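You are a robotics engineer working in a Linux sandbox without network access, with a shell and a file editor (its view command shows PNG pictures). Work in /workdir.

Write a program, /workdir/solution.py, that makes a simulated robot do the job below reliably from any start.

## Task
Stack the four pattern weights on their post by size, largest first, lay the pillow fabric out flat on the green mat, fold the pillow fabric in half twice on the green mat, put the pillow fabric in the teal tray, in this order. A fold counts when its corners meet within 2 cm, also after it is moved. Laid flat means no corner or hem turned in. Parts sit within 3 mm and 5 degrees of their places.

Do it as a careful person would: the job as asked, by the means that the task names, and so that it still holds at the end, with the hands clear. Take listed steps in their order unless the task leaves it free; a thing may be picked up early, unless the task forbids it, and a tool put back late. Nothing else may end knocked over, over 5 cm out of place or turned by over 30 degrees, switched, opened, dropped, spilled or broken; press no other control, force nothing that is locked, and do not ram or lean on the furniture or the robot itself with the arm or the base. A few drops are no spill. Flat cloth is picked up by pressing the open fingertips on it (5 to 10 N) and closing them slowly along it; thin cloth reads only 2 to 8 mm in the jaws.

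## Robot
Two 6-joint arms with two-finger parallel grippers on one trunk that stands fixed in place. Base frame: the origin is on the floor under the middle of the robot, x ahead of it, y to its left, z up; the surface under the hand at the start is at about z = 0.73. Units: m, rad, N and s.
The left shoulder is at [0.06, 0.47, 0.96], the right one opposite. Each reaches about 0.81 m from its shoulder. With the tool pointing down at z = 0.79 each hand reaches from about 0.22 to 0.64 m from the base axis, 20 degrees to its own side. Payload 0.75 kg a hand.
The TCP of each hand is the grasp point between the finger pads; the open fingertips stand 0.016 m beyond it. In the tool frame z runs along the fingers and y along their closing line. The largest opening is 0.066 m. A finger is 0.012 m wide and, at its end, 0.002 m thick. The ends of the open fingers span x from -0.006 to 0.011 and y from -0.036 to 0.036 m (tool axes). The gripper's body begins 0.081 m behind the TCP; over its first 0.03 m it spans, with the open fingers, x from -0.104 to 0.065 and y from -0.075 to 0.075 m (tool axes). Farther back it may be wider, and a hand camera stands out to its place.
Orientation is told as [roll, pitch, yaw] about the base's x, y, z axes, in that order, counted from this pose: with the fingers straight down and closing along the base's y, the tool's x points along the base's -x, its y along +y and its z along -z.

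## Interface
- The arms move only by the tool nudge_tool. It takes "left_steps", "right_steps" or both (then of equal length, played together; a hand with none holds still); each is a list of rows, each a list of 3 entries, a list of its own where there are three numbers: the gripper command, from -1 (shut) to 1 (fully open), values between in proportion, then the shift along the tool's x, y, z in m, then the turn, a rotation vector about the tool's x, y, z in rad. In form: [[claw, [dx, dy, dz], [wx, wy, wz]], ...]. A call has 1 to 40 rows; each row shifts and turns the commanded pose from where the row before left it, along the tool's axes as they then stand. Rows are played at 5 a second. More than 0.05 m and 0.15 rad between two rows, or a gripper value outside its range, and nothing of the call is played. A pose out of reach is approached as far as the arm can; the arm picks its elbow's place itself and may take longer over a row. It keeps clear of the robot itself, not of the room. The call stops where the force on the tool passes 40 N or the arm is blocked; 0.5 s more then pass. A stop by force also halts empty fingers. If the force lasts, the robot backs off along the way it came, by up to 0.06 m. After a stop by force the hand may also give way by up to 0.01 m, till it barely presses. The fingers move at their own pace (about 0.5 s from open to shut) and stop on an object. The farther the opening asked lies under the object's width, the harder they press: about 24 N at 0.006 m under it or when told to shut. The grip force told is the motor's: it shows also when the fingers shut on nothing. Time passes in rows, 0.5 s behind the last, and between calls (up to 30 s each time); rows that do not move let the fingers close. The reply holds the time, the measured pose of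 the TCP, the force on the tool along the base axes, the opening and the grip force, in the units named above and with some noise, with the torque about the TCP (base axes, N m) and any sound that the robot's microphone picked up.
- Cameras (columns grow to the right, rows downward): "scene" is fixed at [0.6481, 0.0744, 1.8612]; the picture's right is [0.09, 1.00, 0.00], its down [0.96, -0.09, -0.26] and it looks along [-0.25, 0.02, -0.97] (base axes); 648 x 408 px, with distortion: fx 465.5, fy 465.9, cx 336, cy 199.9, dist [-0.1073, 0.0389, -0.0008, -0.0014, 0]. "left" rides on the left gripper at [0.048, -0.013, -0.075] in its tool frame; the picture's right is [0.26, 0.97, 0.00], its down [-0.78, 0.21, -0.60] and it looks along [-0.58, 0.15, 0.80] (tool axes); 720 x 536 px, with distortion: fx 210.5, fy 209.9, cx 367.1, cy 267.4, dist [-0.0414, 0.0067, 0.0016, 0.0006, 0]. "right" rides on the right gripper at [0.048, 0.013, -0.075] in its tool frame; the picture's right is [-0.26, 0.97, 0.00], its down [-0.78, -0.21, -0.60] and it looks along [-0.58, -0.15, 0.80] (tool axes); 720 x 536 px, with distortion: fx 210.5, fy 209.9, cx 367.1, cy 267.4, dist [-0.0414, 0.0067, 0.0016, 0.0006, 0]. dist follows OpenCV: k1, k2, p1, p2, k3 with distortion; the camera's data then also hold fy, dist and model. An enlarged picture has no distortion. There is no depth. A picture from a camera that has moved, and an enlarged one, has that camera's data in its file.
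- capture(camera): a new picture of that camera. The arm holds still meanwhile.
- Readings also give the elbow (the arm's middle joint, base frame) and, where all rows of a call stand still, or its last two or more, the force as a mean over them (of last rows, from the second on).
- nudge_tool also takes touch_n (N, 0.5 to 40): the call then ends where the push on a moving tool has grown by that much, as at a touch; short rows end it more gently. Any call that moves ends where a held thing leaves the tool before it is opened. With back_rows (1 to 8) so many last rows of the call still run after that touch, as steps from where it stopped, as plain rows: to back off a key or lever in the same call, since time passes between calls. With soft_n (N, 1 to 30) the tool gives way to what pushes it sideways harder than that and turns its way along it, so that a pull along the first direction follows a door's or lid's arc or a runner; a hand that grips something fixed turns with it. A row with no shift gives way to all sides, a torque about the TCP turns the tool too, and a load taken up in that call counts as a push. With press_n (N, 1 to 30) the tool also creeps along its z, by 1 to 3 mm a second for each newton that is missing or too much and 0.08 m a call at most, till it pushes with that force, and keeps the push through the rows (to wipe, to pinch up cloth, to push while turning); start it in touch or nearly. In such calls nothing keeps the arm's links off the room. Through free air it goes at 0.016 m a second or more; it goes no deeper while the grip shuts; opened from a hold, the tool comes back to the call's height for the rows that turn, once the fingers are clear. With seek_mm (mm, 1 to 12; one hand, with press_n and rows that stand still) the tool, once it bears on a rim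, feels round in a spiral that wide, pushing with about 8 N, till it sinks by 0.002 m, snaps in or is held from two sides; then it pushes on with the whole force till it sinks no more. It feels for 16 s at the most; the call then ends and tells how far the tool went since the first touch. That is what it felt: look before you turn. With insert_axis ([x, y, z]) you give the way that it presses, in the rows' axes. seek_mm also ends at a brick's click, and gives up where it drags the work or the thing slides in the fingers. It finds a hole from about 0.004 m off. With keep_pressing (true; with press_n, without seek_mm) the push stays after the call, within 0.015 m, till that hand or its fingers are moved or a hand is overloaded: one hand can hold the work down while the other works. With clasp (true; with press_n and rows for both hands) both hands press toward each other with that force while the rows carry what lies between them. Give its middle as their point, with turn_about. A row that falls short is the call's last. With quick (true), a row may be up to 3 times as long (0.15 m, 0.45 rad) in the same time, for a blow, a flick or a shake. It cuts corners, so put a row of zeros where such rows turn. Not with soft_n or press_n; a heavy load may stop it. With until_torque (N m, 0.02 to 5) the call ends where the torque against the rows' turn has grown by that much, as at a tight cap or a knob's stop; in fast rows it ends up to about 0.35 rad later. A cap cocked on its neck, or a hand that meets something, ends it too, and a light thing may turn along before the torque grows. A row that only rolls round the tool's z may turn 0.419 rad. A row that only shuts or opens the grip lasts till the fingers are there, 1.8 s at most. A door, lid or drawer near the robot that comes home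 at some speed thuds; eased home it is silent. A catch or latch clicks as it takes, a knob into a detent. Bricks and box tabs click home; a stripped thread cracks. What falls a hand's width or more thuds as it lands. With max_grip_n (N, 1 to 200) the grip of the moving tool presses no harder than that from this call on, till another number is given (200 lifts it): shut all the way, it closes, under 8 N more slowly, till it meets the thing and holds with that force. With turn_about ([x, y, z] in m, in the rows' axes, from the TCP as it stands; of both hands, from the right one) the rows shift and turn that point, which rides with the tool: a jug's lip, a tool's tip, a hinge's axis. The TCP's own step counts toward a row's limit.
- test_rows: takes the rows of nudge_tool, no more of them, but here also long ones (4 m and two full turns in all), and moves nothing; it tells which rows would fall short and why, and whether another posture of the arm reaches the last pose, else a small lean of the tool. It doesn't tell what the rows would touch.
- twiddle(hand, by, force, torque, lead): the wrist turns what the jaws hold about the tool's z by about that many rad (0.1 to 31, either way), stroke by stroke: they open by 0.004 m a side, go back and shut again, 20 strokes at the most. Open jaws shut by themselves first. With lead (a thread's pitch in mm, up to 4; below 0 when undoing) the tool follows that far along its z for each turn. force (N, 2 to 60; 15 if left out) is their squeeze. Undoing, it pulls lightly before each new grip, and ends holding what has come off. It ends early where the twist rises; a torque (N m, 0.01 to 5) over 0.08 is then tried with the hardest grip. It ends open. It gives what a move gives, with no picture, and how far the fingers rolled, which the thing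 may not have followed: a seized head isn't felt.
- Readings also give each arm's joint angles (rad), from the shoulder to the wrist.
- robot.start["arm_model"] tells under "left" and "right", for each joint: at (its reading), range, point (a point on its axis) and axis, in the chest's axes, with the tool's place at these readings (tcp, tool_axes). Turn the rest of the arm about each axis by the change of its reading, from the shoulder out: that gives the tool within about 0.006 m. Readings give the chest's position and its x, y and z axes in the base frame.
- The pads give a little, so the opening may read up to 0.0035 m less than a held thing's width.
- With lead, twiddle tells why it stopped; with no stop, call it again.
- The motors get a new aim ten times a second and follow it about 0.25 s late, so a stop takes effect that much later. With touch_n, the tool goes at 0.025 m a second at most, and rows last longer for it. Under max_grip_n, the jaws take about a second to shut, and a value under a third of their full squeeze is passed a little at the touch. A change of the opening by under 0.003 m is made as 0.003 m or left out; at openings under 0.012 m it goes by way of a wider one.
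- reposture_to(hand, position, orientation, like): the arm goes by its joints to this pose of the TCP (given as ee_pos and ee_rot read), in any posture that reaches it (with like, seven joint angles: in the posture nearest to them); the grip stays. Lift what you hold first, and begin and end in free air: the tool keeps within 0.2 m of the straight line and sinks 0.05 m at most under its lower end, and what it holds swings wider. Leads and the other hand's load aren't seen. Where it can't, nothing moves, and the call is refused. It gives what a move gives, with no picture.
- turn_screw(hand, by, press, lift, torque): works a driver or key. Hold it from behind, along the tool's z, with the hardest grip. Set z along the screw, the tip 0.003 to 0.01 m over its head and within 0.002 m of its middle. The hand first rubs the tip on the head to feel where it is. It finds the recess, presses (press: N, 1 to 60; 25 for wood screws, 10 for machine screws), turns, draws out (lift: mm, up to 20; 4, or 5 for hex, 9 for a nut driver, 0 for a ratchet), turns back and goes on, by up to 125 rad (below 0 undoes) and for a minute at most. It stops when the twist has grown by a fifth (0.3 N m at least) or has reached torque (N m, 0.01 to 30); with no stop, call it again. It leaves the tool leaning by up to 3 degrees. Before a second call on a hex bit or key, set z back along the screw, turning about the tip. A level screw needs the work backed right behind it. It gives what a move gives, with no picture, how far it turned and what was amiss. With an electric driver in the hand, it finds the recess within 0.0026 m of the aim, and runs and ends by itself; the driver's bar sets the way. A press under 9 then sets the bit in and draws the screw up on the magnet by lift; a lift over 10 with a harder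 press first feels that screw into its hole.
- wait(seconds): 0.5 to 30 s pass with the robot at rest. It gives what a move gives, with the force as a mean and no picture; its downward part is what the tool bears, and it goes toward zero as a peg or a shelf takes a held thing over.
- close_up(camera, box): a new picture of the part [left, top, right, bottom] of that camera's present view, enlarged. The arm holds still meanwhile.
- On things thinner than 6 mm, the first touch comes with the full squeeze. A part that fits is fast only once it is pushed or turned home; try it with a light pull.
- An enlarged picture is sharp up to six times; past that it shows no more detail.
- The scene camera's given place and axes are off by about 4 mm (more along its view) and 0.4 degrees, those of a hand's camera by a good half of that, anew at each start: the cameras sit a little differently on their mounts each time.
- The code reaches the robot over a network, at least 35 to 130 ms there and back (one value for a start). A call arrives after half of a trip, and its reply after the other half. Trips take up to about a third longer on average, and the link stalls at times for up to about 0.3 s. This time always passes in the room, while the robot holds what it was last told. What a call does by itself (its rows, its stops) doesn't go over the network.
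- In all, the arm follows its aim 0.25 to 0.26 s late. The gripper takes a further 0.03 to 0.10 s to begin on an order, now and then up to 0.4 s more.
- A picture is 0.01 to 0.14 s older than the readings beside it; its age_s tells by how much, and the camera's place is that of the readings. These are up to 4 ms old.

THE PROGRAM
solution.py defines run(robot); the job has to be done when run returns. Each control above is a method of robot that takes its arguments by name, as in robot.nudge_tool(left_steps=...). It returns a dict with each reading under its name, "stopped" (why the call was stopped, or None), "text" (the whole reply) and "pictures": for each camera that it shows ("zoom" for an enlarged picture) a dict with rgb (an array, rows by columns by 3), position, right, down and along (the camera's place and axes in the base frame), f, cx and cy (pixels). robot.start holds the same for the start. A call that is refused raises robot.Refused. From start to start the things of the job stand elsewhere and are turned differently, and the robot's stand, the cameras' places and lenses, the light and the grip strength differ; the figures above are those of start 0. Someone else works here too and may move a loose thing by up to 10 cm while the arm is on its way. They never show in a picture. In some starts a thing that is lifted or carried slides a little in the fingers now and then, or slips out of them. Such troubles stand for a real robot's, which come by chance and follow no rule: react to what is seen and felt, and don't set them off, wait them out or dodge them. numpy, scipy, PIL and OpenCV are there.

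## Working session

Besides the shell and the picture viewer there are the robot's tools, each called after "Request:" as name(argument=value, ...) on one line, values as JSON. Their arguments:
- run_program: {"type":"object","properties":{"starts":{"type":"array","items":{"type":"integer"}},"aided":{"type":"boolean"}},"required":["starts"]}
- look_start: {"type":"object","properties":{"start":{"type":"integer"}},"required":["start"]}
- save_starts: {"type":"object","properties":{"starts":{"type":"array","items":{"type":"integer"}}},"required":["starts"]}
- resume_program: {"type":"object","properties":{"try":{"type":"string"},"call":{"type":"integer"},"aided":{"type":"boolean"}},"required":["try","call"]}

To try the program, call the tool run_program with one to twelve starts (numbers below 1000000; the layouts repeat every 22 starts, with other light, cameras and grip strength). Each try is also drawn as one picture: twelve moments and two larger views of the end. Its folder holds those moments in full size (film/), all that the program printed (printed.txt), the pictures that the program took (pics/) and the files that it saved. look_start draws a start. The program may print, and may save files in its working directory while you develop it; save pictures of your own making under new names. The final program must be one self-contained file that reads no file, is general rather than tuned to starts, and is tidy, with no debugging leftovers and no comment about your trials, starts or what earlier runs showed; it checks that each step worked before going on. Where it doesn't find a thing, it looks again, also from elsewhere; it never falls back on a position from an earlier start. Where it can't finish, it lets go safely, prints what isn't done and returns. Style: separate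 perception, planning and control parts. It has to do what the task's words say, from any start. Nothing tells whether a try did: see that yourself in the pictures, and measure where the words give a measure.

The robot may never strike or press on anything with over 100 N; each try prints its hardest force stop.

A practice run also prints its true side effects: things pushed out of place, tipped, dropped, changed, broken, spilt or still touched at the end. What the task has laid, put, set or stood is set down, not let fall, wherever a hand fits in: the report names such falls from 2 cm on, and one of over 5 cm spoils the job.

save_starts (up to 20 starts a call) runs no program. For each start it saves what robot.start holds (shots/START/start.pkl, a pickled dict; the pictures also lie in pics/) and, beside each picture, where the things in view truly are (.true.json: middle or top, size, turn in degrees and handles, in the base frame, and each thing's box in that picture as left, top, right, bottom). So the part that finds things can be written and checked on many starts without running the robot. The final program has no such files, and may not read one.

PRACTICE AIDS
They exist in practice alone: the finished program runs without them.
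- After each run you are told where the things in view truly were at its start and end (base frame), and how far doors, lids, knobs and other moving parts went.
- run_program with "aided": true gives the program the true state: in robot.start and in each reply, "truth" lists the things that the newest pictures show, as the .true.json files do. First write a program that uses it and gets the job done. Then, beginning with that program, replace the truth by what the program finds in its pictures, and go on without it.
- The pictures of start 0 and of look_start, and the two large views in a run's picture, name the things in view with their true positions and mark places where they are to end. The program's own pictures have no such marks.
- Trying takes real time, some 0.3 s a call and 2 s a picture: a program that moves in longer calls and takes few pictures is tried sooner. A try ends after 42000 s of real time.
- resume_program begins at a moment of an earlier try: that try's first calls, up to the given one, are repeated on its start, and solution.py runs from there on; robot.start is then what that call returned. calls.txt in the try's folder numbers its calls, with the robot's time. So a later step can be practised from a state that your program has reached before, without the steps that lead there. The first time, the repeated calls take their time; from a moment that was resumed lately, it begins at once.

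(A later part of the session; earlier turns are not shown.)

```bash
cd /workdir && tmp/L; wc -l src/*.py; diff -rq src tmp/src_163
```

```text
166
   152 src/00_head.py
   211 src/10_view.py
   133 src/15_things.py
   316 src/20_fabric_view.py
   137 src/30_arm.py
    76 src/35_reach.py
    26 src/38_weight_plan.py
   335 src/40_fabric_plan.py
   178 src/50_rig.py
   147 src/55_hands.py
    67 src/60_calib.py
   157 src/65_weights.py
   289 src/75_fabric.py
   251 src/80_fold.py
  2475 total
```

```bash
cd /workdir && cat src/80_fold.py | sed -n 1,330p
```

```text
def centre_on_crease(rig, grips):
    """Look from just above the grips, and tell them as shifted onto the fabric's middle line."""
    rig.move({hand: raised(grip, 0.02) for hand, grip in grips.items()}, rest=1)
    centred = {}
    for hand, grip in grips.items():
        across = unit(grip.axes[:2, 1])
        centred[hand] = shifted(grip, across * (mirror_line(rig.hand_view(hand), grip.point, across) or 0.0))
    return centred


def try_pleats(rig, grips, pleat, follow, lenient=()):
    """Gather pleats, while the hands follow the closing fingers by some shift.

    Jaws that have not got all layers cleanly let them out again; tells these hands. The lenient ones keep a bunched pleat."""
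    if not press_down(rig, grips, pleat.push):
        raise Mishap("a hand was stopped on its way")
    for hand in grips:
        if rig.push(hand) > 20:
            log('NOTE ease', hand, rig.push(hand))  #dev
            rig.move({hand: raised(rig.goal(hand), 0.0012)})
    closed = close_along(rig, grips, follow, pleat.grip)
    rig.move({hand: raised(shifted(grip, follow), 0.012) for hand, grip in grips.items()}, speed=0.05, rest=2)
    for h in grips: log('PINCHED', h, rig.opening(h)); rig.hand_view(h)  #dev
    thinnest, thickest = pleat.thickness
    failed = [hand for hand in grips if not (closed and thinnest < rig.opening(hand) < (np.inf if hand in lenient else thickest))]
    if failed:
        press_down(rig, {hand: shifted(grips[hand], follow) for hand in failed})
        close_along(rig, failed, -follow, pleat.width)
        rig.move({hand: raised(grips[hand], 0.03) for hand in failed}, speed=0.1)
    return failed


def take_pleats(rig, grips, pleat, steps, follow=np.zeros(2), lenient=()):
    """Get a clean pleat in both hands, going aside by some steps if need be; tells the grips."""
    grips, failed = dict(grips), HANDS
    for count, step in enumerate((np.zeros(2), *steps)):
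        grips.update({hand: shifted(grips[hand], step) for hand in failed})
        failed = try_pleats(rig, {hand: grips[hand] for hand in failed}, pleat, follow, lenient if count < len(steps) else HANDS)
        if not failed:
            return {hand: shifted(grip, follow) for hand, grip in grips.items()}
    raise Mishap("the jaws get no clean hold of all layers")


def check_fold(seen, size):
    cg('FOLD'); log('NOTE size', ss(1000 * (np.sort(seen.box.size) - size)), round(seen.area / size.prod(), 3))  #dev
    if np.abs(np.sort(seen.box.size) - size).max() > 0.04:
        raise Mishap("the fabric's corners do not meet")
    return seen


def fold_lengthwise(rig, table, seen):
    """Lift the flat fabric by its middle line, so that its halves hang together, and trail it down as a strip."""
    grips, ahead = plan_crease_grips(rig.arms, table, seen), seen.box.axes[:, 0]
    if not travel(rig, grips, CREASE_PLEAT.width):
        raise Mishap("a hand was stopped on its way")
    grips = take_pleats(rig, centre_on_crease(rig, grips), CREASE_PLEAT, np.outer((0.004, -0.008, 0.006, -0.004), leftward(ahead)))
    for paths in plan_trail(grips, ahead):
        lead(rig, paths, speed=0.12, rest=2)
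        if rig.goal("left").point[2] > 0.85: [rig.hand_view(h) for h in HANDS]; log('HANG'); fab()  #dev
    unscoop(rig, HANDS, -ahead, 0.03)
    return check_fold(look_afresh(rig, table), STRIP_SIZE)


def turn_strip(rig, table, seen, figure):
    """Turn the strip so that the end at which its lower layer stands out is the near one: that layer will go round
    the outside of the next fold. Tells on which side the strip then is open, and how far the layer stands out."""
    end = lower_layers_end(seen, figure)
    if end is None:
        raise Mishap("the fabric's corners do not meet")
    swivel(rig, plan_strip_turn(rig.arms, table, seen.box, end[0]), STROKING_JAWS)
    two(end[0])  #dev
    return end


def press_end(rig, hand, corner):
    """Tip the packet's uppermost end forward: the grip has left a kink in it."""
    *approach, end = plan_end_press(rig.arms[hand], corner)
    travel(rig, {hand: approach[0]}, STROKING_JAWS)
    rig.move({hand: approach}, speed=0.08)
    press_down(rig, {hand: end}, 10.0)
    lift_off(rig, [hand])


def push_onto_mat(rig, table):
    """See that the strip's near end lies on the mat, at whose edge a fingertip would catch; tells its silhouette."""
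    seen = check_fold(look_afresh(rig, table), STRIP_SIZE)
    depth = min(table.mat.depth(corner.place) for corner in seen.hem(-1).values())
    log('NOTE depth', round(1000 * depth))  #dev
    if depth > 0.007:
        return seen
    ahead = seen.box.axes[:, 0]
    stroke(rig, table, {HANDS[int(seen.middle[1] < 0)]: (seen.middle + 0.02 * ahead, (0.016 - depth) * ahead)}, 7.5)
    return check_fold(look_afresh(rig, table), STRIP_SIZE)


def fold_crosswise(rig, table, side, overhang):
    """Take the strip's near end, draw the strip within reach by it, and lay it on the far end."""
    grips, ahead = plan_end_grips(push_onto_mat(rig, table), side)
    if not travel(rig, grips, END_PLEAT.width):
        raise Mishap("a hand was stopped on its way")
    relate()  #dev
    # The loose corners would not be caught so well a second time.
    grips = take_pleats(rig, grips, END_PLEAT, np.outer((-0.005, -0.004, 0.006), ahead), END_PLEAT.width / 2 * ahead, [side])
    middle = (grips["left"].point + grips["right"].point)[:2] / 2
    back = max(0.225, table.mat.corners[:, 0].min() - 0.075) - middle[0]
    lead(rig, plan_end_carry(rig.arms, table, grips, middle, ahead, [(0.0, 0.03, 0.3), (back, 0.19, 0.3)]), speed=0.1, rest=2)
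    corner, middle = plan_end_place(look_at_fabric(rig, table), {hand: rig.goal(hand).point for hand in HANDS}, side,
                                    overhang, rig.opening(OTHER[side]))

    def lay(stations, **options):
        lead(rig, plan_end_carry(rig.arms, table, grips, middle, -corner.axes[0], stations), **options)
        shot(rig, side)  #dev

    log('NOTE end', ss(1000 * middle))  #dev
    lay([(-0.215, 0.17, 0.3), (-0.13, 0.14, 0.3), (-0.062, 0.06, 0.3), (-0.049, 0.024, 0.3)], speed=0.08, rest=1)
    # The rear fingers draw back to let the end spring open; it falls forward as the front ones leave.
    lay([(-0.072, 0.028, 0.0)], speed=0.014, jaws=dict.fromkeys(HANDS, 0.05), rest=1)
    lay([(-0.045, 0.03, 0.0), (-0.02, 0.07, 0.0)], speed=0.05)
    park(rig, [OTHER[side]])
    press_end(rig, side, corner)
    seen = check_fold(look_afresh(rig, table), PACKET_SIZE)
    insets = (outermost_corners(seen.rim, corner) - corner.place) @ corner.axes.T
    log('NOTE beyond', ss(1000 * insets), ss(1000 * (TC() - corner.place) @ corner.axes.T) if Spy.truth else '')  #dev
    if length(np.minimum(insets - LOWEST_CORNER, 0)).max() > CORNERS_MEET + 0.001:
        raise Mishap("the strip's end has fallen beyond the other one")
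    return seen


def turn_packet(rig, table, seen):
    swivel(rig, {"left": plan_packet_turn(rig.arms["left"], table, seen.box)}, FULL_OPENING)


def corner_gap(rig, table, hand, corner, figure):
    """Measure a packet's loose corner. Tells the uppermost layer's, how far that lies behind the one that is farthest
    along and how high it is, and the widest gap between the corners."""
    views, floor = [], table.floor_at(corner.place + 0.05 * corner.axes.sum(0))
    for pose in plan_corner_looks(corner):
        travel(rig, {hand: pose}, FULL_OPENING, rest=1)
        views.append(rig.hand_view(hand, above(corner.place + list(product((-0.025, 0.15), (-0.025, 0.07))) @ corner.axes)))
    uppermost, outermost = uppermost_corner(views, corner, figure), corners_in(views[0], corner, floor)
    if uppermost is None or outermost is None:
        raise Mishap("the packet's corners do not lie open on each other")
    corners, (*behind, height) = np.vstack([uppermost, outermost]), uppermost - outermost[0]
    note_gap(corner, corners)  #dev
    return corner._replace(place=uppermost[:2]), behind @ corner.axes[0], height, length(corners[:, None] - corners).max()


def uncurl(rig, table, hand, corner):
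    """Bend the kink behind a corner the other way: raise a ridge there between the fingertips, and draw it flat again."""
    pose = over_corner(corner, (0.024, 0.008), table.floor_at(corner.place + 0.05 * corner.axes.sum(0)) + 0.004)
    if has_room(table, pose, 0.043) and travel(rig, {hand: pose}, 0.04):
        if press_down(rig, {hand: pose}, 6.0):
            for opening in (0.019, 0.043):
                rig.set_jaws({hand: opening}, rows=4)
        lift_off(rig, [hand])


def even_corners(rig, table, side, figure, kinked=False):
    """Draw the packet's uppermost corner forward and lay it down, till it meets the others; tells the silhouette."""
    tugs = uncurls = 0
    while True:
        seen = check_fold(look_afresh(rig, table), PACKET_SIZE)
        corner = loose_corner(seen, side)
        uppermost, behind, height, gap = corner_gap(rig, table, "right", corner, figure)
        if tugs < 3 and behind > 0.004 + 0.003 * tugs:
            tugs += 1
            rub(rig, "right", -(behind + 0.012) * corner.axes[0], plan_tug(seen, corner), 3.0)
        elif uncurls < kinked + (height > 0.009):
            uncurls += 1
            uncurl(rig, table, "right", uppermost)
        elif gap > CORNERS_MEET:
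            raise Mishap("the fabric's corners do not meet")
        else:
            return seen


def take_packet(rig, table, seen, side, figure):
    """Scoop up the packet's closed end. The finger that bears on it holds still, or it would drag the upper half along."""
    for width in PACKET_PLEAT.width + np.array([0.0, 0.003, -0.003, 0.006, -0.006, 0.0]):
        grips = {"left": plan_scoop(rig.arms["left"], table, seen, side, width)}
        park(rig, ["right"])
        travel(rig, grips, width)
        if not try_pleats(rig, grips, PACKET_PLEAT._replace(width=width), -width / 2 * seen.box.axes[:, 1]):
            return
        seen = even_corners(rig, table, side, figure)
    raise Mishap("the jaws get no clean hold of all layers")


def put_in_tray(rig, table, side):
    """Draw the held packet over the tray's wall, so that its layers stay lying on each other."""
    survey(rig, table)
    tray = table.vessels["teal tray"].outline
    lead(rig, {"left": plan_tray_entry(tray, side)}, speed=0.08, rest=1)
    unscoop(rig, ["left"], tray.axes[:, 1], 0.036)


def settle_in_tray(rig, table, side, figure):
    """See that the packet lies within the tray with its corners together; a corner that stands up is laid down."""
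    for spare in (2, 1, 0):
        seen = check_fold(look_afresh(rig, table), PACKET_SIZE)
        log('NOTE in', round(1000 * table.vessels["teal tray"].outline.depth(seen.rim).min()))  #dev
        if table.vessels["teal tray"].outline.depth(seen.rim).min() < -0.01:
            raise Mishap("the packet hangs over the tray's wall")
        uppermost, behind, _, gap = corner_gap(rig, table, "left", loose_corner(seen, side), figure)
        if gap < CORNERS_MEET - 0.002 * spare:
            return
        if not spare or max(behind, gap - 0.004) > 0.025:
            raise Mishap("the fabric's corners have parted in the tray")
        uncurl(rig, table, "left", uppermost)


def put_fabric_away(rig, table, to_do):
    """Spread the fabric, fold it and put it in the tray; after a mishap it is taken up afresh."""
    tried = []
    for spare in reversed(range(FABRIC_ROUNDS)):
        try:
            to_do[:] = STEPS[1:]
            set_down(rig, table)
            flat = spread_out(rig, table, tried)
            log('NOTE FLAT', round(Spy.t), true_slant()); draw(rig); KEEP['figure'] = flat.corner_figure()  #dev
            to_do.pop(0)
            figure = flat.corner_figure()
            side, overhang = turn_strip(rig, table, fold_lengthwise(rig, table, flat), figure)
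            turn_packet(rig, table, fold_crosswise(rig, table, side, overhang))
            packet = even_corners(rig, table, side, figure, kinked=True)
            to_do.pop(0)
            take_packet(rig, table, packet, side, figure)
            put_in_tray(rig, table, side)
            settle_in_tray(rig, table, side, figure)
            if Spy.t < KEEP.get('again', 0): continue  #dev
            to_do.pop(0)
            return
        except Mishap:
            log('NOTE MISHAP', traceback.format_exc().split('Mishap: ')[-1].strip())  #dev
            if not spare or rig.reading["t"] > PATIENCE:
                raise


def run(robot):
    rig, table, to_do = Rig(robot), None, list(STEPS)
    try:
        table = Table(calibrate(rig))
        stack_weights(rig, table)
        put_fabric_away(rig, table, to_do)
    except (StepFailed, robot.Refused) as trouble:
        print(f"Stopped, as {trouble}. Not done: {'; '.join(to_do)}.")
    try:
        set_down(rig, table)
        park(rig)
    except (StepFailed, robot.Refused) as trouble:
        print(f"The hands are not clear, as {trouble}.")
```

```bash
cd /workdir && cat src/00_head.py | sed -n 1,152p
```

```text
"""Stack the pattern weights on their post, then spread, fold and put away the pillow fabric.

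Parts, in order: geometry, perception (pictures to places), planning (places to
hand poses), control (hand poses to robot calls) and the job that ties them up.

All places are told in the base frame as pinned to the cutting mat: its inch grid
is the target against which the scene camera and both arms are calibrated.
"""
import re
from collections import namedtuple
from itertools import product

import cv2
import numpy as np
from scipy import ndimage
from scipy.interpolate import interp1d
from scipy.optimize import least_squares, minimize
from scipy.spatial.transform import Rotation

STEPS = ("stack the weights on their post", "lay the fabric out flat", "fold it in half twice", "put it in the teal tray")
FABRIC_ROUNDS = 60
PATIENCE = 9000.0  # the time after which no further round is begun
HANDS = ("left", "right")
OTHER = {"left": "right", "right": "left"}
SIDE = {"left": 1.0, "right": -1.0}
TABLE_Z = 0.73
GRID_PITCH = 0.0254
MAT_SIZE = np.array([0.42, 0.52])
MAT_WARMTH = -0.22  # the logarithm of its red over its blue, in white light
FULL_OPENING = 0.066
FINGERTIP = np.array([0.003, 0.0, 0.0155])  # from the TCP, in tool axes
FABRIC_SIZE = np.array([0.31, 0.435])
STRIP_SIZE = FABRIC_SIZE * [0.5, 1]  # folded once
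PACKET_SIZE = FABRIC_SIZE / 2  # folded twice
CORNERS_MEET = 0.0185  # the 2 cm that a fold may be off, less what measuring it may miss
LOWEST_CORNER = np.array([0.008, 0.005])  # the first fold hides it so far inside the next one, along and across
WEIGHT_DIAMETERS = (0.058, 0.050, 0.042, 0.034)
WEIGHT_THICKNESS = 0.014
WEIGHT_HOLE = 0.011
WEIGHT_UNDER_TIPS = 0.0025  # how far a held weight stands out below the fingertips
POST_BASE_DIAMETER = 0.09
POST_BASE_HEIGHT = 0.012
POST_HEIGHT = 0.084
TRAVEL_HEIGHT = 0.125
PINCH_PUSH = 4.5
FABRIC_GRIP = 0.002  # the opening that holds the fabric without creasing it for good
AIR_GRIP = 0.0008  # the opening that holds a single corner
STROKING_JAWS = 0.006
PLEAT_WIDTH = 0.048  # how much of a hem a pinch gathers
HEM_SPAN = 0.35  # between two hands that hold a long hem taut by its gathered ends
TOOL_DOWN = np.diag([-1.0, 1.0, -1.0])
UP = np.array([0.0, 0.0, 1.0])


class StepFailed(Exception):
    """A step of the job cannot be completed."""


class Mishap(StepFailed):
    """The fabric has not gone as meant, and has to be taken up afresh."""


# ======================================================================== geometry

Pose = namedtuple("Pose", "point axes")


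def turn(vector):
    """Rotation matrix of a rotation vector."""
    return cv2.Rodrigues(np.asarray(vector, float))[0]


def turn_vector(matrix):
    return Rotation.from_matrix(matrix).as_rotvec()


def length(vectors):
    return np.linalg.norm(vectors, axis=-1)


def unit(vectors):
    return np.asarray(vectors) / np.maximum(length(vectors), 1e-9)[..., None]


def bearing(vector):
    return float(np.arctan2(vector[1], vector[0]))


def wrapped(angle):
    return (angle + np.pi) % (2 * np.pi) - np.pi


def heading(angle):
    return np.stack([np.cos(angle), np.sin(angle)], -1)


def leftward(vector):
    """A plane vector turned by a quarter turn."""
    return np.array([-vector[1], vector[0]])


def above(places, height=0.0):
    """Points at a height over the table."""
    places = np.asarray(places, float)[..., :2]
    return np.concatenate([places, np.full_like(places[..., :1], TABLE_Z + height)], -1)


def blend(first, second, share):
    swing = turn_vector(first.axes.T @ second.axes)
    return Pose(first.point + share * (second.point - first.point), first.axes @ turn(share * swing))


class Rectangle(namedtuple("Rectangle", "middle size yaw")):
    """A rectangle on the table; its first axis is the one nearer to the base's x."""

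    @classmethod
    def around(cls, places):
        middle, size, degrees = cv2.minAreaRect(np.float32(places[:, :2] * 1000))
        quarters = round(degrees / 90)
        size = size[::-1] if quarters % 2 else size
        return cls(np.array(middle) / 1000, np.array(size) / 1000, np.radians(degrees - 90 * quarters))

    @property
    def axes(self):
        return np.array([heading(self.yaw), leftward(heading(self.yaw))]).T

    @property
    def corners(self):
        return self.place(np.array([[-1, -1], [1, -1], [1, 1], [-1, 1]]) * self.size / 2)

    @property
    def diagonals(self):
        """The directions in which the corners point."""
        return heading(self.yaw + np.pi / 4 * np.array([-3, -1, 1, 3]))

    def grown(self, margin):
        return self._replace(size=self.size + 2 * margin)

    def place(self, local):
        return self.middle + np.asarray(local) @ self.axes.T

    def local(self, places):
        return (np.asarray(places)[..., :2] - self.middle) @ self.axes

    def depth(self, places):
        """How far places lie inside the outline; negative outside."""
        return (self.size / 2 - np.abs(self.local(places))).min(-1)


WORK_AREA = Rectangle(np.array([0.5, 0.0]), np.array([0.66, 1.3]), 0.0)
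```

```bash
cd /workdir && cat src/40_fabric_plan.py | sed -n 130,335p
```

```text
    return min(options, key=lambda option: abs(chord(*option) - HEM_SPAN - 0.03) + 0.05 * (option[0] != keepers[-1]),
               default=(keepers[0], None))


def plan_relay(arms, table, seen, ways):
    """By which hem to lay spread fabric down again, far (1) or near (-1), after some ways have been tried in vain:
    the better one, unless that does not help; None if it had better be unfurled afresh."""
    options = [way for way in (-1, 1) if seen.is_spread() and len(ways) < 5 and all(
        plan_bite(arms[hand], table, corner, hem_bite(hand, way))[1] < 10 for hand, corner in seen.hem(way).items())]
    return min(options, key=lambda way: seen.disorder(way) + 0.02 * ways.count(way), default=None)


def plan_stretch(seen, line):
    """The strokes, by hand, that draw the fabric taut between a right and a left corner."""
    right, left = (seen.corners()[index] for index in line)
    pull = unit(left.place - right.place) * np.clip(seen.shortfall(line) / 2 + 0.004, 0.005, 0.04)
    return {hand: (corner.place + 0.035 * corner.inward, SIDE[hand] * pull) for hand, corner in zip(HANDS, (left, right))}


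def plan_stroke(arm, table, place, shift):
    """The pose in which shut fingertips begin a stroke, and what it costs."""
    floor, inside = table.floor_at(place), table.vessels.get(table.vessel_at(place))
    pose, cost = max((hand_pose(arm, above(end, floor), None, table.obstacles, STROKING_JAWS, 1.5, inside=inside)
                      for end in (place, place + shift)), key=lambda option: option[1])
    return Pose(above(place, floor + 0.002), pose.axes), cost


def plan_rub(arms, table, seen, index):
    """How to roll a turned-in corner open: the hand that rubs outward over it, its shift, and where both hands
    begin, as the other one holds the fabric down; None if they cannot get there."""
    hand, corner, outward = HANDS[index < 2], seen.corners()[index].place, seen.box.diagonals[index]
    plans = {OTHER[hand]: plan_stroke(arms[OTHER[hand]], table, corner - 0.28 * outward, np.zeros(2)),
             hand: plan_stroke(arms[hand], table, corner - 0.035 * outward, 0.065 * outward)}
    if max(cost for _, cost in plans.values()) < 10:
        return hand, 0.065 * outward, {side: pose for side, (pose, _) in plans.items()}
    return None


def plan_end_look(arm, seen, hand):
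    """The pose from which a hand's camera looks aslant at the corners on the other hand's side."""
    facing = -SIDE[hand] * seen.box.axes[:, 1]
    return hand_pose(arm, above(seen.middle + 0.03 * facing - [0.03, 0], 0.14), facing, lean=0.7 * facing)[0]


def plan_flattening(arm, table, seen, index):
    """The poses through which fingertips stroke a standing corner down, till they lie on either side of its kink;
    None if they cannot get there."""
    meeting, axes = seen.hems_meeting(index)
    inward = unit(axes.sum(0))
    facing = leftward(inward) * np.sign(leftward(inward) @ arm.outward(meeting))
    pose, cost = plan_pinch(arm, table, meeting + (0.007 + KINK_SPAN / 2) * inward, facing, KINK_SPAN, 0.3)
    return [raised(shifted(pose, way * inward), height) for way, height in ((0.016, 0.02), (0.014, 0.004), (0.0, 0.0))] if cost < 10 else None


def plan_crease_grips(arms, table, seen):
    """The poses that pinch the flat fabric near the middles of its short hems; None if they are out of reach."""
    middles = np.array([corner.place for corner in seen.corners()])[np.array([(2, 3), (0, 1)])].mean(1)
    grips = {}
    for hand, middle in zip(HANDS, middles):
        inward = SIDE[hand] * unit(middles[1] - middles[0])
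        end = next(place for place in middle + np.arange(-0.03, 0.2, 0.001)[:, None] * inward if seen.depth(place) > 0)
        grips[hand], cost = plan_pinch(arms[hand], table, end + 0.03 * inward, inward, CREASE_PLEAT.width, 0.0)
        log('cost', cost, grips[hand].point, grips[hand].axes[:, 2])  #dev
        if cost > 10:
            return None
    return grips


def plan_trail(grips, ahead):
    """The poses through which two hands lift the fabric by its crease, and trail it down toward the robot:
    so far that both halves are drawn straight."""
    middle = (grips["left"].point + grips["right"].point) / 2
    stations = [(0.0, 0.17), (0.135, 0.165), (0.125, 0.154), (0.035, 0.124), (-0.01, 0.08), (-0.06, 0.02), (-0.12, 0.008)]
    paths = {hand: [] for hand in HANDS}
    for (way, height), (hand, grip) in product(stations, grips.items()):
        place = middle[:2] + way * ahead
        tilt = turn(-np.clip(3 * (place[0] - 0.47), 0, 0.7) * np.r_[leftward(ahead), 0])
        paths[hand].append(Pose(above(place, height) + grip.point - middle, tilt @ grip.axes))
    return {hand: path[:2] for hand, path in paths.items()}, {hand: path[2:] for hand, path in paths.items()}


def turning_stages(table, lying, goal):
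    """The places through which folded fabric is slid and turned to a goal, giving way sideways to what stands around."""
    stages = []
    for share in np.linspace(0, 1, 12):
        stage = Rectangle((1 - share) * lying.middle + share * goal.middle, lying.size, (1 - share) * lying.yaw + share * goal.yaw)
        room = min(share, 1 - share) * 0.2
        stages.append(min((stage._replace(middle=stage.middle + [0, aside]) for aside in np.linspace(-room, room, 21)),
                          key=lambda option: 30 * crowding(table, option) + length(option.middle - stage.middle)))
    return stages


def plan_strip_turn(arms, table, lying, side):
    """The poses through which shut fingertips turn the strip, till the end that lay on one side points at the robot."""
    goal = Rectangle(np.array([0.504, 0.005 + table.mat.middle[1] / 4]), None, SIDE[side] * 1.59)
    paths = {hand: [] for hand in HANDS}
    for stage, hand in product(turning_stages(table, lying, goal), HANDS):
        place = stage.place((0.0, SIDE[hand] * (0.135 if hand == side else 0.083)))
        facing = heading(stage.yaw - goal.yaw / 2 - 0.75 * SIDE[hand])
        pose, _ = hand_pose(arms[hand], above(place, 0.002), facing, table.obstacles, STROKING_JAWS, lean=0.3 * arms[hand].outward(place))
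        paths[hand].append(raised(pose, 0.005 * length(pose.axes[2, :2])))
    return paths


def plan_end_grips(seen, side):
    """The poses with one fingertip on the mat before the strip's near end and the other on both its layers,
    and the way along the strip. Its open side is given."""
    corners = seen.hem(-1)
    across = unit(corners["left"].place - corners["right"].place)
    ahead, grips = -leftward(across), {}
    for hand, corner in corners.items():
        inward = -SIDE[hand] * across
        place = corner.place + END_INSET[hand == side] * inward
        edge = (seen.nearest(place + 0.004 * inward - 0.005 * ahead) - place) @ ahead
        grips[hand] = Pose(above(place + (edge + END_PLEAT.width / 2 - 0.006) * ahead, 0.0045),
                           turn(-0.05 * np.r_[across, 0]) @ hand_axes(across, END_LEAN[hand], inward))
    return grips, ahead


def plan_end_carry(arms, table, grips, middle, ahead, stations):
    """The poses through which both hands carry the strip's end. A station tells how far the end goes ahead of
    a place, how high it is, and how far the fingers point back, so that the end will fall forward."""
    across, half = leftward(ahead), 0.505 * length(grips["left"].point - grips["right"].point)
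    paths = {hand: [] for hand in HANDS}
    for (way, height, tilt), hand in product(stations, HANDS):
        point = above(middle + way * ahead + SIDE[hand] * half * across, height)
        options = [Pose(point, turn(back * np.r_[across, 0]) @ hand_axes(across, END_LEAN[hand] + more, -SIDE[hand] * across))
                   for back in np.arange(tilt, -0.31, -0.05) for more in (0.0, 0.07, 0.14)]
        paths[hand].append(next((pose for pose in options if arms[hand].overreach(*pose) < -0.004), options[-1]))
    return paths


def plan_end_place(lower, points, side, overhang, thickness):
    """From the strip's far half and the hands that hold its near end: its loose corner, and the middle of the place
    where that end belongs. The less its lower layer stood out, and the thicker the pleat is at the creased side,
    the farther the end will spring."""
    corners = {hand: lower.tip_toward(np.array([1.0, SIDE[hand]])).place for hand in HANDS}
    ahead = unit(sum(corners[hand] - points[hand][:2] for hand in HANDS))
    corner = LooseCorner(corners[side], np.array([-ahead, -SIDE[side] * leftward(ahead)]))
    spring = 0.7 * np.clip(0.01 - overhang, -0.006, 0.004) + 2.5 * max(thickness - 0.003, 0.0)
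    middle = np.array([spring, END_INSET[True] + 0.5 * length(points["left"] - points["right"])])
    return corner, corner.place + (middle - CARRYING_CREEP) @ corner.axes


def over_corner(corner, inward, height):
    """An upright hand at some way inside a packet's loose corner, with its jaws closing along the long hems."""
    return Pose(above(corner.place + inward @ corner.axes, height), hand_axes(-leftward(corner.axes[0])))


def plan_end_press(arm, corner):
    """The way by which shut fingertips come down from behind on the packet's open end, near its loose corner."""
    points = [above(corner.place + (back, 0.011) @ corner.axes, height)
              for back, height in ((0.05, 0.04), (0.045, 0.02), (0.016, 0.016), (0.016, 0.005))]
    return [Pose(point, reaching(arm, points[-1], -leftward(corner.axes[0])).axes) for point in points]


def plan_tug(packet, corner):
    """The poses that pin the packet's inner layer, where it stands out at the closed end, and that bear on the uppermost one."""
    along, inward = corner.axes
    places = {"left": packet.tip_toward(0.6 * along - inward).place + [-0.014, 0.008] @ corner.axes,
              "right": corner.place + [0.07, 0.016] @ corner.axes}
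    return {hand: Pose(above(place, 0.003), hand_axes(-leftward(along), 0.33, -SIDE[hand] * along)) for hand, place in places.items()}


def plan_corner_looks(corner):
    """Two poses from which a hand's camera looks down on a loose corner, past the walls of a tray."""
    return [shifted(over_corner(corner, (back, 0.025), 0.1), -0.05 * leftward(corner.axes[0])) for back in (0.02, 0.11)]


def plan_packet_turn(arm, table, lying):
    """The poses through which the left hand's open fingertips turn the packet, till it lies before the tray
    with its closed end toward that."""
    tray, mat = table.vessels["teal tray"].outline, table.mat
    place = mat.place(np.clip(mat.local(tray.place((0.0, -0.34))), (-0.115, -0.13), (0.05, 0.13)))
    return [plan_pinch(arm, table, stage.middle, heading(stage.yaw - 0.2), FULL_OPENING, 0.0)[0]
            for stage in turning_stages(table, lying, Rectangle(place, None, tray.yaw - np.pi / 2))]


def held_across(spot, ahead, span, height):
    """Both hands' points when they hold an edge across a spot, some way ahead of its middle."""
    return {hand: above(spot.place((ahead, SIDE[hand] * span / 2)), height) for hand in HANDS}


def landing(drop, height):
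    """For fabric that hangs down by a drop: how far short of its place and how high the held edge
    goes on the way down, so that the rest trails out behind it."""
    return [(drop + 0.05, drop + 0.04), (drop + 0.05, drop + 0.015), (0.78 * drop, 0.78 * drop),
            (0.03, 0.02 + height), (0.0, height)]


def plan_carry(arms, table, facings, stations):
    """Each holding hand's poses through stations, which tell the fingertips' points by hand.

    Two hands that hold the fabric up lean away from each other, so that they keep clear of it."""
    paths = {hand: [] for hand in stations[0]}
    for station in stations:
        middle = np.mean(list(station.values()), axis=0)
        for hand, point in station.items():
            lean = unit((middle - point)[:2]) * max(point[2] - TABLE_Z, 1.2 - 7 * length((middle - point)[:2]))
            outward = bearing(arms[hand].outward(point))
            facing = heading(outward + np.clip(wrapped(bearing(facings[hand]) - outward), -2.4, 2.4))
            paths[hand].append(hand_pose(arms[hand], point, facing, table.obstacles, 0.03, 0.3, lean=lean,
                                         inside=table.vessels.get(table.vessel_at(point)))[0])
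    return paths
```

```bash
cd /workdir && cat src/55_hands.py
```

```text
def travel(rig, poses, opening=None, rest=0):
    """Go over everything on the table to above the given poses."""
    paths = {}
    for hand, pose in poses.items():
        paths[hand] = [end if end.point[2] > TABLE_Z + TRAVEL_HEIGHT else Pose(above(end.point, TRAVEL_HEIGHT), end.axes)
                       for end in (rig.goal(hand), pose)]
    return rig.move(paths, speed=0.23, jaws=None if opening is None else dict.fromkeys(poses, opening), rest=rest)


def lead(rig, paths, **options):
    """Move hands that have the fabric; a stop on the way is a mishap."""
    if not rig.move(paths, **options):
        raise Mishap("a hand was stopped on its way")


def carry(rig, table, facings, stations, speed=0.2, rest=0):
    """Lead the hands that hold the fabric through stations."""
    lead(rig, plan_carry(rig.arms, table, facings, stations), speed=speed, rest=rest)


def press_down(rig, poses, push=PINCH_PUSH):
    """Set the fingertips of one or both hands down with a push; False if they are stopped on the way."""
    if max(rig.goal(hand).point[2] - pose.point[2] for hand, pose in poses.items()) > 0.025:
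        if not rig.move({hand: raised(pose, 0.012) for hand, pose in poses.items()}, speed=0.11):
            return False
    touches = {hand: shifted(pose, rig.miss(hand)[:2]) for hand, pose in poses.items()}
    for again in range(4):
        aims = {hand: [touch, rig.arms[hand].pressing(touch, rig.aim[hand], push)][bool(again):] for hand, touch in touches.items()}
        if not rig.move(aims, speed=0.06):
            return False
        where(rig, *aims)  #dev
        errors = {hand: rig.tip(hand).point[2] - touch.point[2] for hand, touch in touches.items()}
        touches = {hand: raised(touches[hand], error) for hand, error in errors.items() if abs(error) > 0.0015}
        if not touches:
            break
    return True


def sweep(rig, ends, opening):
    """Draw fingertips that bear on the fabric along the table to their ends."""
    for _ in range(2):
        rig.move({hand: shifted(rig.goal(hand), end - rig.tip(hand).point[:2]) for hand, end in ends.items()},
                 speed=0.04, jaws=dict.fromkeys(ends, opening))
        where(rig)  #dev
    [rig.hand_view(h) for h in ends if KEEP.get('peek')]  #dev


def close_along(rig, hands, shift, opening):
    """Open or shut the jaws slowly, while the hands go along the table by some shift; False if they are stopped."""
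    return rig.move({hand: [shifted(rig.goal(hand), share * shift) for share in np.linspace(0, 1, 9)[1:]] for hand in hands},
                    jaws=dict.fromkeys(hands, opening))


def lift_off(rig, hands):
    rig.move({hand: Pose(rig.tip(hand).point + 0.07 * UP, rig.goal(hand).axes) for hand in hands}, speed=0.15)


def gather(rig, hand, pose):
    """Take hold of the uppermost fold of a heap: a bunch of folds would tangle in the jaws."""
    for height in np.arange(0.031, 0.0, -0.008):
        rig.set_jaws({hand: HEAP_BITE.opening})
        rig.move({hand: raised(pose, height)}, speed=0.12)
        where(rig, hand); rig.hand_view(hand)  #dev
        rig.set_jaws({hand: AIR_GRIP}, rows=4)
        log('PINCHED', hand, rig.opening(hand))  #dev
        if rig.opening(hand) > 0.005:
            let_go(rig, [hand], 0.02)
            raise Mishap("the jaws have caught more than a fold")
        if rig.opening(hand) > 0.0015:
            break
    rig.move({hand: raised(pose, height + 0.03)}, speed=0.1)
    rig.hand_view(hand)  #dev


def pinch(rig, hand, pose):
    """Gather a pleat of the uppermost layer between the fingertips; tells where they were set down."""
    press_down(rig, {hand: pose})
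    grip = rig.tip(hand)
    rig.set_jaws({hand: FABRIC_GRIP})
    rig.move({hand: raised(pose, 0.035)}, speed=0.1)
    log('PINCHED', hand, rig.opening(hand)); rig.hand_view(hand)  #dev
    return grip


def let_go(rig, hands, opening):
    """Open the jaws and draw the fingers straight up."""
    rig.set_jaws(dict.fromkeys(hands, opening))
    lift_off(rig, hands)


def unpinch(rig, table, grips, corners):
    """Set the held corners of a hem down in their places.

    The hands come down toward each other, so that the loose ends trail out behind them and are not
    turned under. The opening fingers then draw the pleats out flat."""
    across = unit(corners["left"].place - corners["right"].place)
    ends = {hand: plan_release(rig.arms[hand], table, grips[hand], corners[hand]) for hand in HANDS}
    rig.move({hand: raised(shifted(end, -0.008 * SIDE[hand] * across), 0.02) for hand, end in ends.items()}, speed=0.12)
    pleats = {hand: end for hand, end in ends.items() if grips[hand] is not HANGING_GRIP}
    press_down(rig, {hand: shifted(end, -0.034 * SIDE[hand] * across) for hand, end in pleats.items()})
    for hand, end in pleats.items():
        sweep(rig, {hand: end.point[:2] + 0.003 * SIDE[hand] * across}, PLEAT_WIDTH)
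    lift_off(rig, pleats)
    for hand in set(ends) - set(pleats):
        rig.move({hand: raised(ends[hand], 0.004)}, speed=0.1)
        let_go(rig, [hand], FULL_OPENING)


def unscoop(rig, hands, outward, opening):
    """Let go of a crease by drawing the outer fingers away, so that it falls outward."""
    poses = {hand: rig.goal(hand) for hand in hands}
    rig.move({hand: Pose(point + np.copysign(opening / 2, axes[:2, 1] @ outward) * axes[:, 1], axes)
              for hand, (point, axes) in poses.items()}, 0.04, dict.fromkeys(hands, opening))
    lift_off(rig, hands)


def swivel(rig, paths, opening):
    """Turn folded fabric on the mat under the fingertips."""
    starts = {hand: path[0] for hand, path in paths.items()}
    if not (travel(rig, starts, opening) and press_down(rig, starts, 7.5)):
        raise Mishap("a hand was stopped on its way")
    rig.move({hand: [Pose(pose.point + rig.goal(hand).point - path[0].point, pose.axes) for pose in path[1:]]
              for hand, path in paths.items()}, speed=0.06)
    where(rig)  #dev
    lift_off(rig, paths)
    rig.move({hand: shifted(rig.goal(hand), -0.08 * rig.arms[hand].outward(path[-1].point)) for hand, path in paths.items()})


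def rub(rig, hand, shift, starts, push=1.5):
    """Hold the fabric down with one hand, and let the other one's fingertips slide lightly over it."""
    if travel(rig, starts, STROKING_JAWS):
        press_down(rig, {OTHER[hand]: starts[OTHER[hand]]}, 11.0)
        press_down(rig, {hand: starts[hand]}, push)
        rig.move({hand: shifted(rig.goal(hand), shift)}, speed=0.04)
        lift_off(rig, HANDS)


def stroke(rig, table, strokes, push=PINCH_PUSH):
    """Shift the fabric under the fingertips of one or both hands; a stroke tells a place and a shift."""
    plans = {hand: plan_stroke(rig.arms[hand], table, *path) for hand, path in strokes.items()}
    poses = {hand: pose for hand, (pose, _) in plans.items()}
    if max(cost for _, cost in plans.values()) < 10 and travel(rig, poses, STROKING_JAWS):
        press_down(rig, poses, push)
        sweep(rig, {hand: rig.tip(hand).point[:2] + shift for hand, (_, shift) in strokes.items()}, STROKING_JAWS)
        lift_off(rig, strokes)
```

```bash
cd /workdir && cat tmp/ro.py; python3 tmp/ro.py 155 156 157 158 159 160 161 162 163 164 2>&1 | tail -60; sed -n 1,30p src/40_fabric_plan.py
```

```text
import sys,re,glob,os
from collections import Counter
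rows=[]
for p in sys.argv[1:]:
  for d in sorted(glob.glob(f'/workdir/runs/{p}_start*')):
    if not os.path.exists(d+'/log.txt'): continue
    t0=0; k=0; cur=None; stage=''
    for l in open(d+'/log.txt'):
        m=re.match(r'\[(\d+) (\d+)s \d+r\] NOTE (.*)',l)
        if not m: continue
        n,t,s=int(m[1]),int(m[2]),m[3]
        if s.startswith('FLAT'): cur=[p,d.split('start')[1],n,k,t-t0,(s.split()+[''])[2]]; k+=1; stage='F1'
        elif cur and s.startswith('near'): stage='F2'
        elif cur and s.startswith('beyond'): stage='even'
        elif cur and s.startswith('in '): stage='tray'
        elif cur and (s.startswith('MISHAP') or s.startswith('DONE')):
            rows.append(cur+[stage,s[7:45] if s[0]=='M' else 'OK']); cur=None; t0=t
        elif cur and stage=='tray' and not re.match('in |gap|ruck|fit|FOLD|size',s):
            rows.append(cur+[stage,'OK']); cur=None; t0=t
    if cur is None and k and t-t0>60 and rows[-1][-1]!='OKx': rows.append([p,d.split('start')[1],n,k,t-t0,'','flat','never'])
for r in rows:
    if r[3]>0: print(*r)
for first in (True,False):
    print('first' if first else 'later',Counter((r[6],r[7]) for r in rows if (r[3]==0)==first).most_common())
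155 178 483 1 318  flat never
155 180 426 1 168  flat never
155 186 484 1 245  flat never
155 190 478 1 240  flat never
156 200 358 1 129  flat never
156 209 330 1 121 1.0 even the packet's corners do not lie open o
156 210 364 1 101  flat never
164 220 662 1 696  flat never
164 221 444 1 245 -1.0 tray the fabric's corners have parted in th
164 221 703 2 89  flat never
164 222 435 1 464 -1.0 even the fabric's corners do not meet
164 222 715 2 220  flat never
164 224 693 1 518  flat never
164 225 690 1 434 1.0 even the packet's corners do not lie open o
164 227 692 1 442 1.0 even the packet's corners do not lie open o
164 228 715 1 552  flat never
164 229 525 1 285 1.0 F1 the fabric's corners do not meet
164 229 765 2 339 -1.0 even the strip's end has fallen beyond the 
164 230 671 1 567  flat never
first [(('tray', 'OK'), 7), (('even', "the packet's corners do not lie open o"), 6), (('even', "the fabric's corners do not meet"), 5), (('tray', "the fabric's corners have parted in th"), 4), (('F1', "the fabric's corners do not meet"), 1), (('even', 'the jaws get no clean hold of all laye'), 1), (('F2', 'the jaws get no clean hold of all laye'), 1)]
later [(('flat', 'never'), 12), (('even', "the packet's corners do not lie open o"), 3), (('tray', "the fabric's corners have parted in th"), 1), (('even', "the fabric's corners do not meet"), 1), (('F1', "the fabric's corners do not meet"), 1), (('even', "the strip's end has fallen beyond the "), 1)]
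# How far inside the rim the fingertips are set down, how wide they open, and the angle from a tip's
# middle line to the pleat that they raise.
Bite = namedtuple("Bite", "margin opening slant")
HEAP_BITE = Bite(0.008, 0.05, 0.0)
# Where a hand has a corner, along and across the corner's middle line, and how it is turned from that line.
Grip = namedtuple("Grip", "offset skew")
HANGING_GRIP = Grip(np.array([0.022, 0.0]), 0.0)
# How much fabric the jaws gather, how hard they press on it, how far they shut, and between which openings
# they then hold a clean pleat: a thinner one lacks a layer, and a thicker one is bunched.
Pleat = namedtuple("Pleat", "width push grip thickness")
CREASE_PLEAT = Pleat(PLEAT_WIDTH, 7.0, 0.001, (0.0013, 0.004))
END_PLEAT = Pleat(0.054, 8.0, FABRIC_GRIP, (0.00215, 0.0052))
PACKET_PLEAT = Pleat(0.038, 10.0, FABRIC_GRIP, (0.0028, 0.0058))
# At the strip's end: how far inside its open and its creased side the hands take it,
# and how far they lean away from each other.
END_INSET = {True: 0.014, False: 0.02}
END_LEAN = {"left": 0.3, "right": 0.45}
KINK_SPAN = 0.028  # how much of a corner the fingertips take between them to bend its kink back
# On the way into the tray a packet's upper half creeps back and outward; the second fold allows for this much of it.
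CARRYING_CREEP = np.array([0.002, -0.002])


def hem_bite(hand, way):
    """The bite that gathers the end of a hem which both hands will hold, and will lay down going ahead (1) or back (-1)."""
    return Bite(0.01, PLEAT_WIDTH, -way * SIDE[hand] * np.pi / 4)


def plan_pinch(arm, table, place, facing, opening, twist, lean=(0, 0)):
    """The pose that sets both fingertips on the fabric about a place, and what it costs."""
    pose, cost = hand_pose(arm, above(place, table.floor_at(place)), facing, table.obstacles, opening, twist,
```

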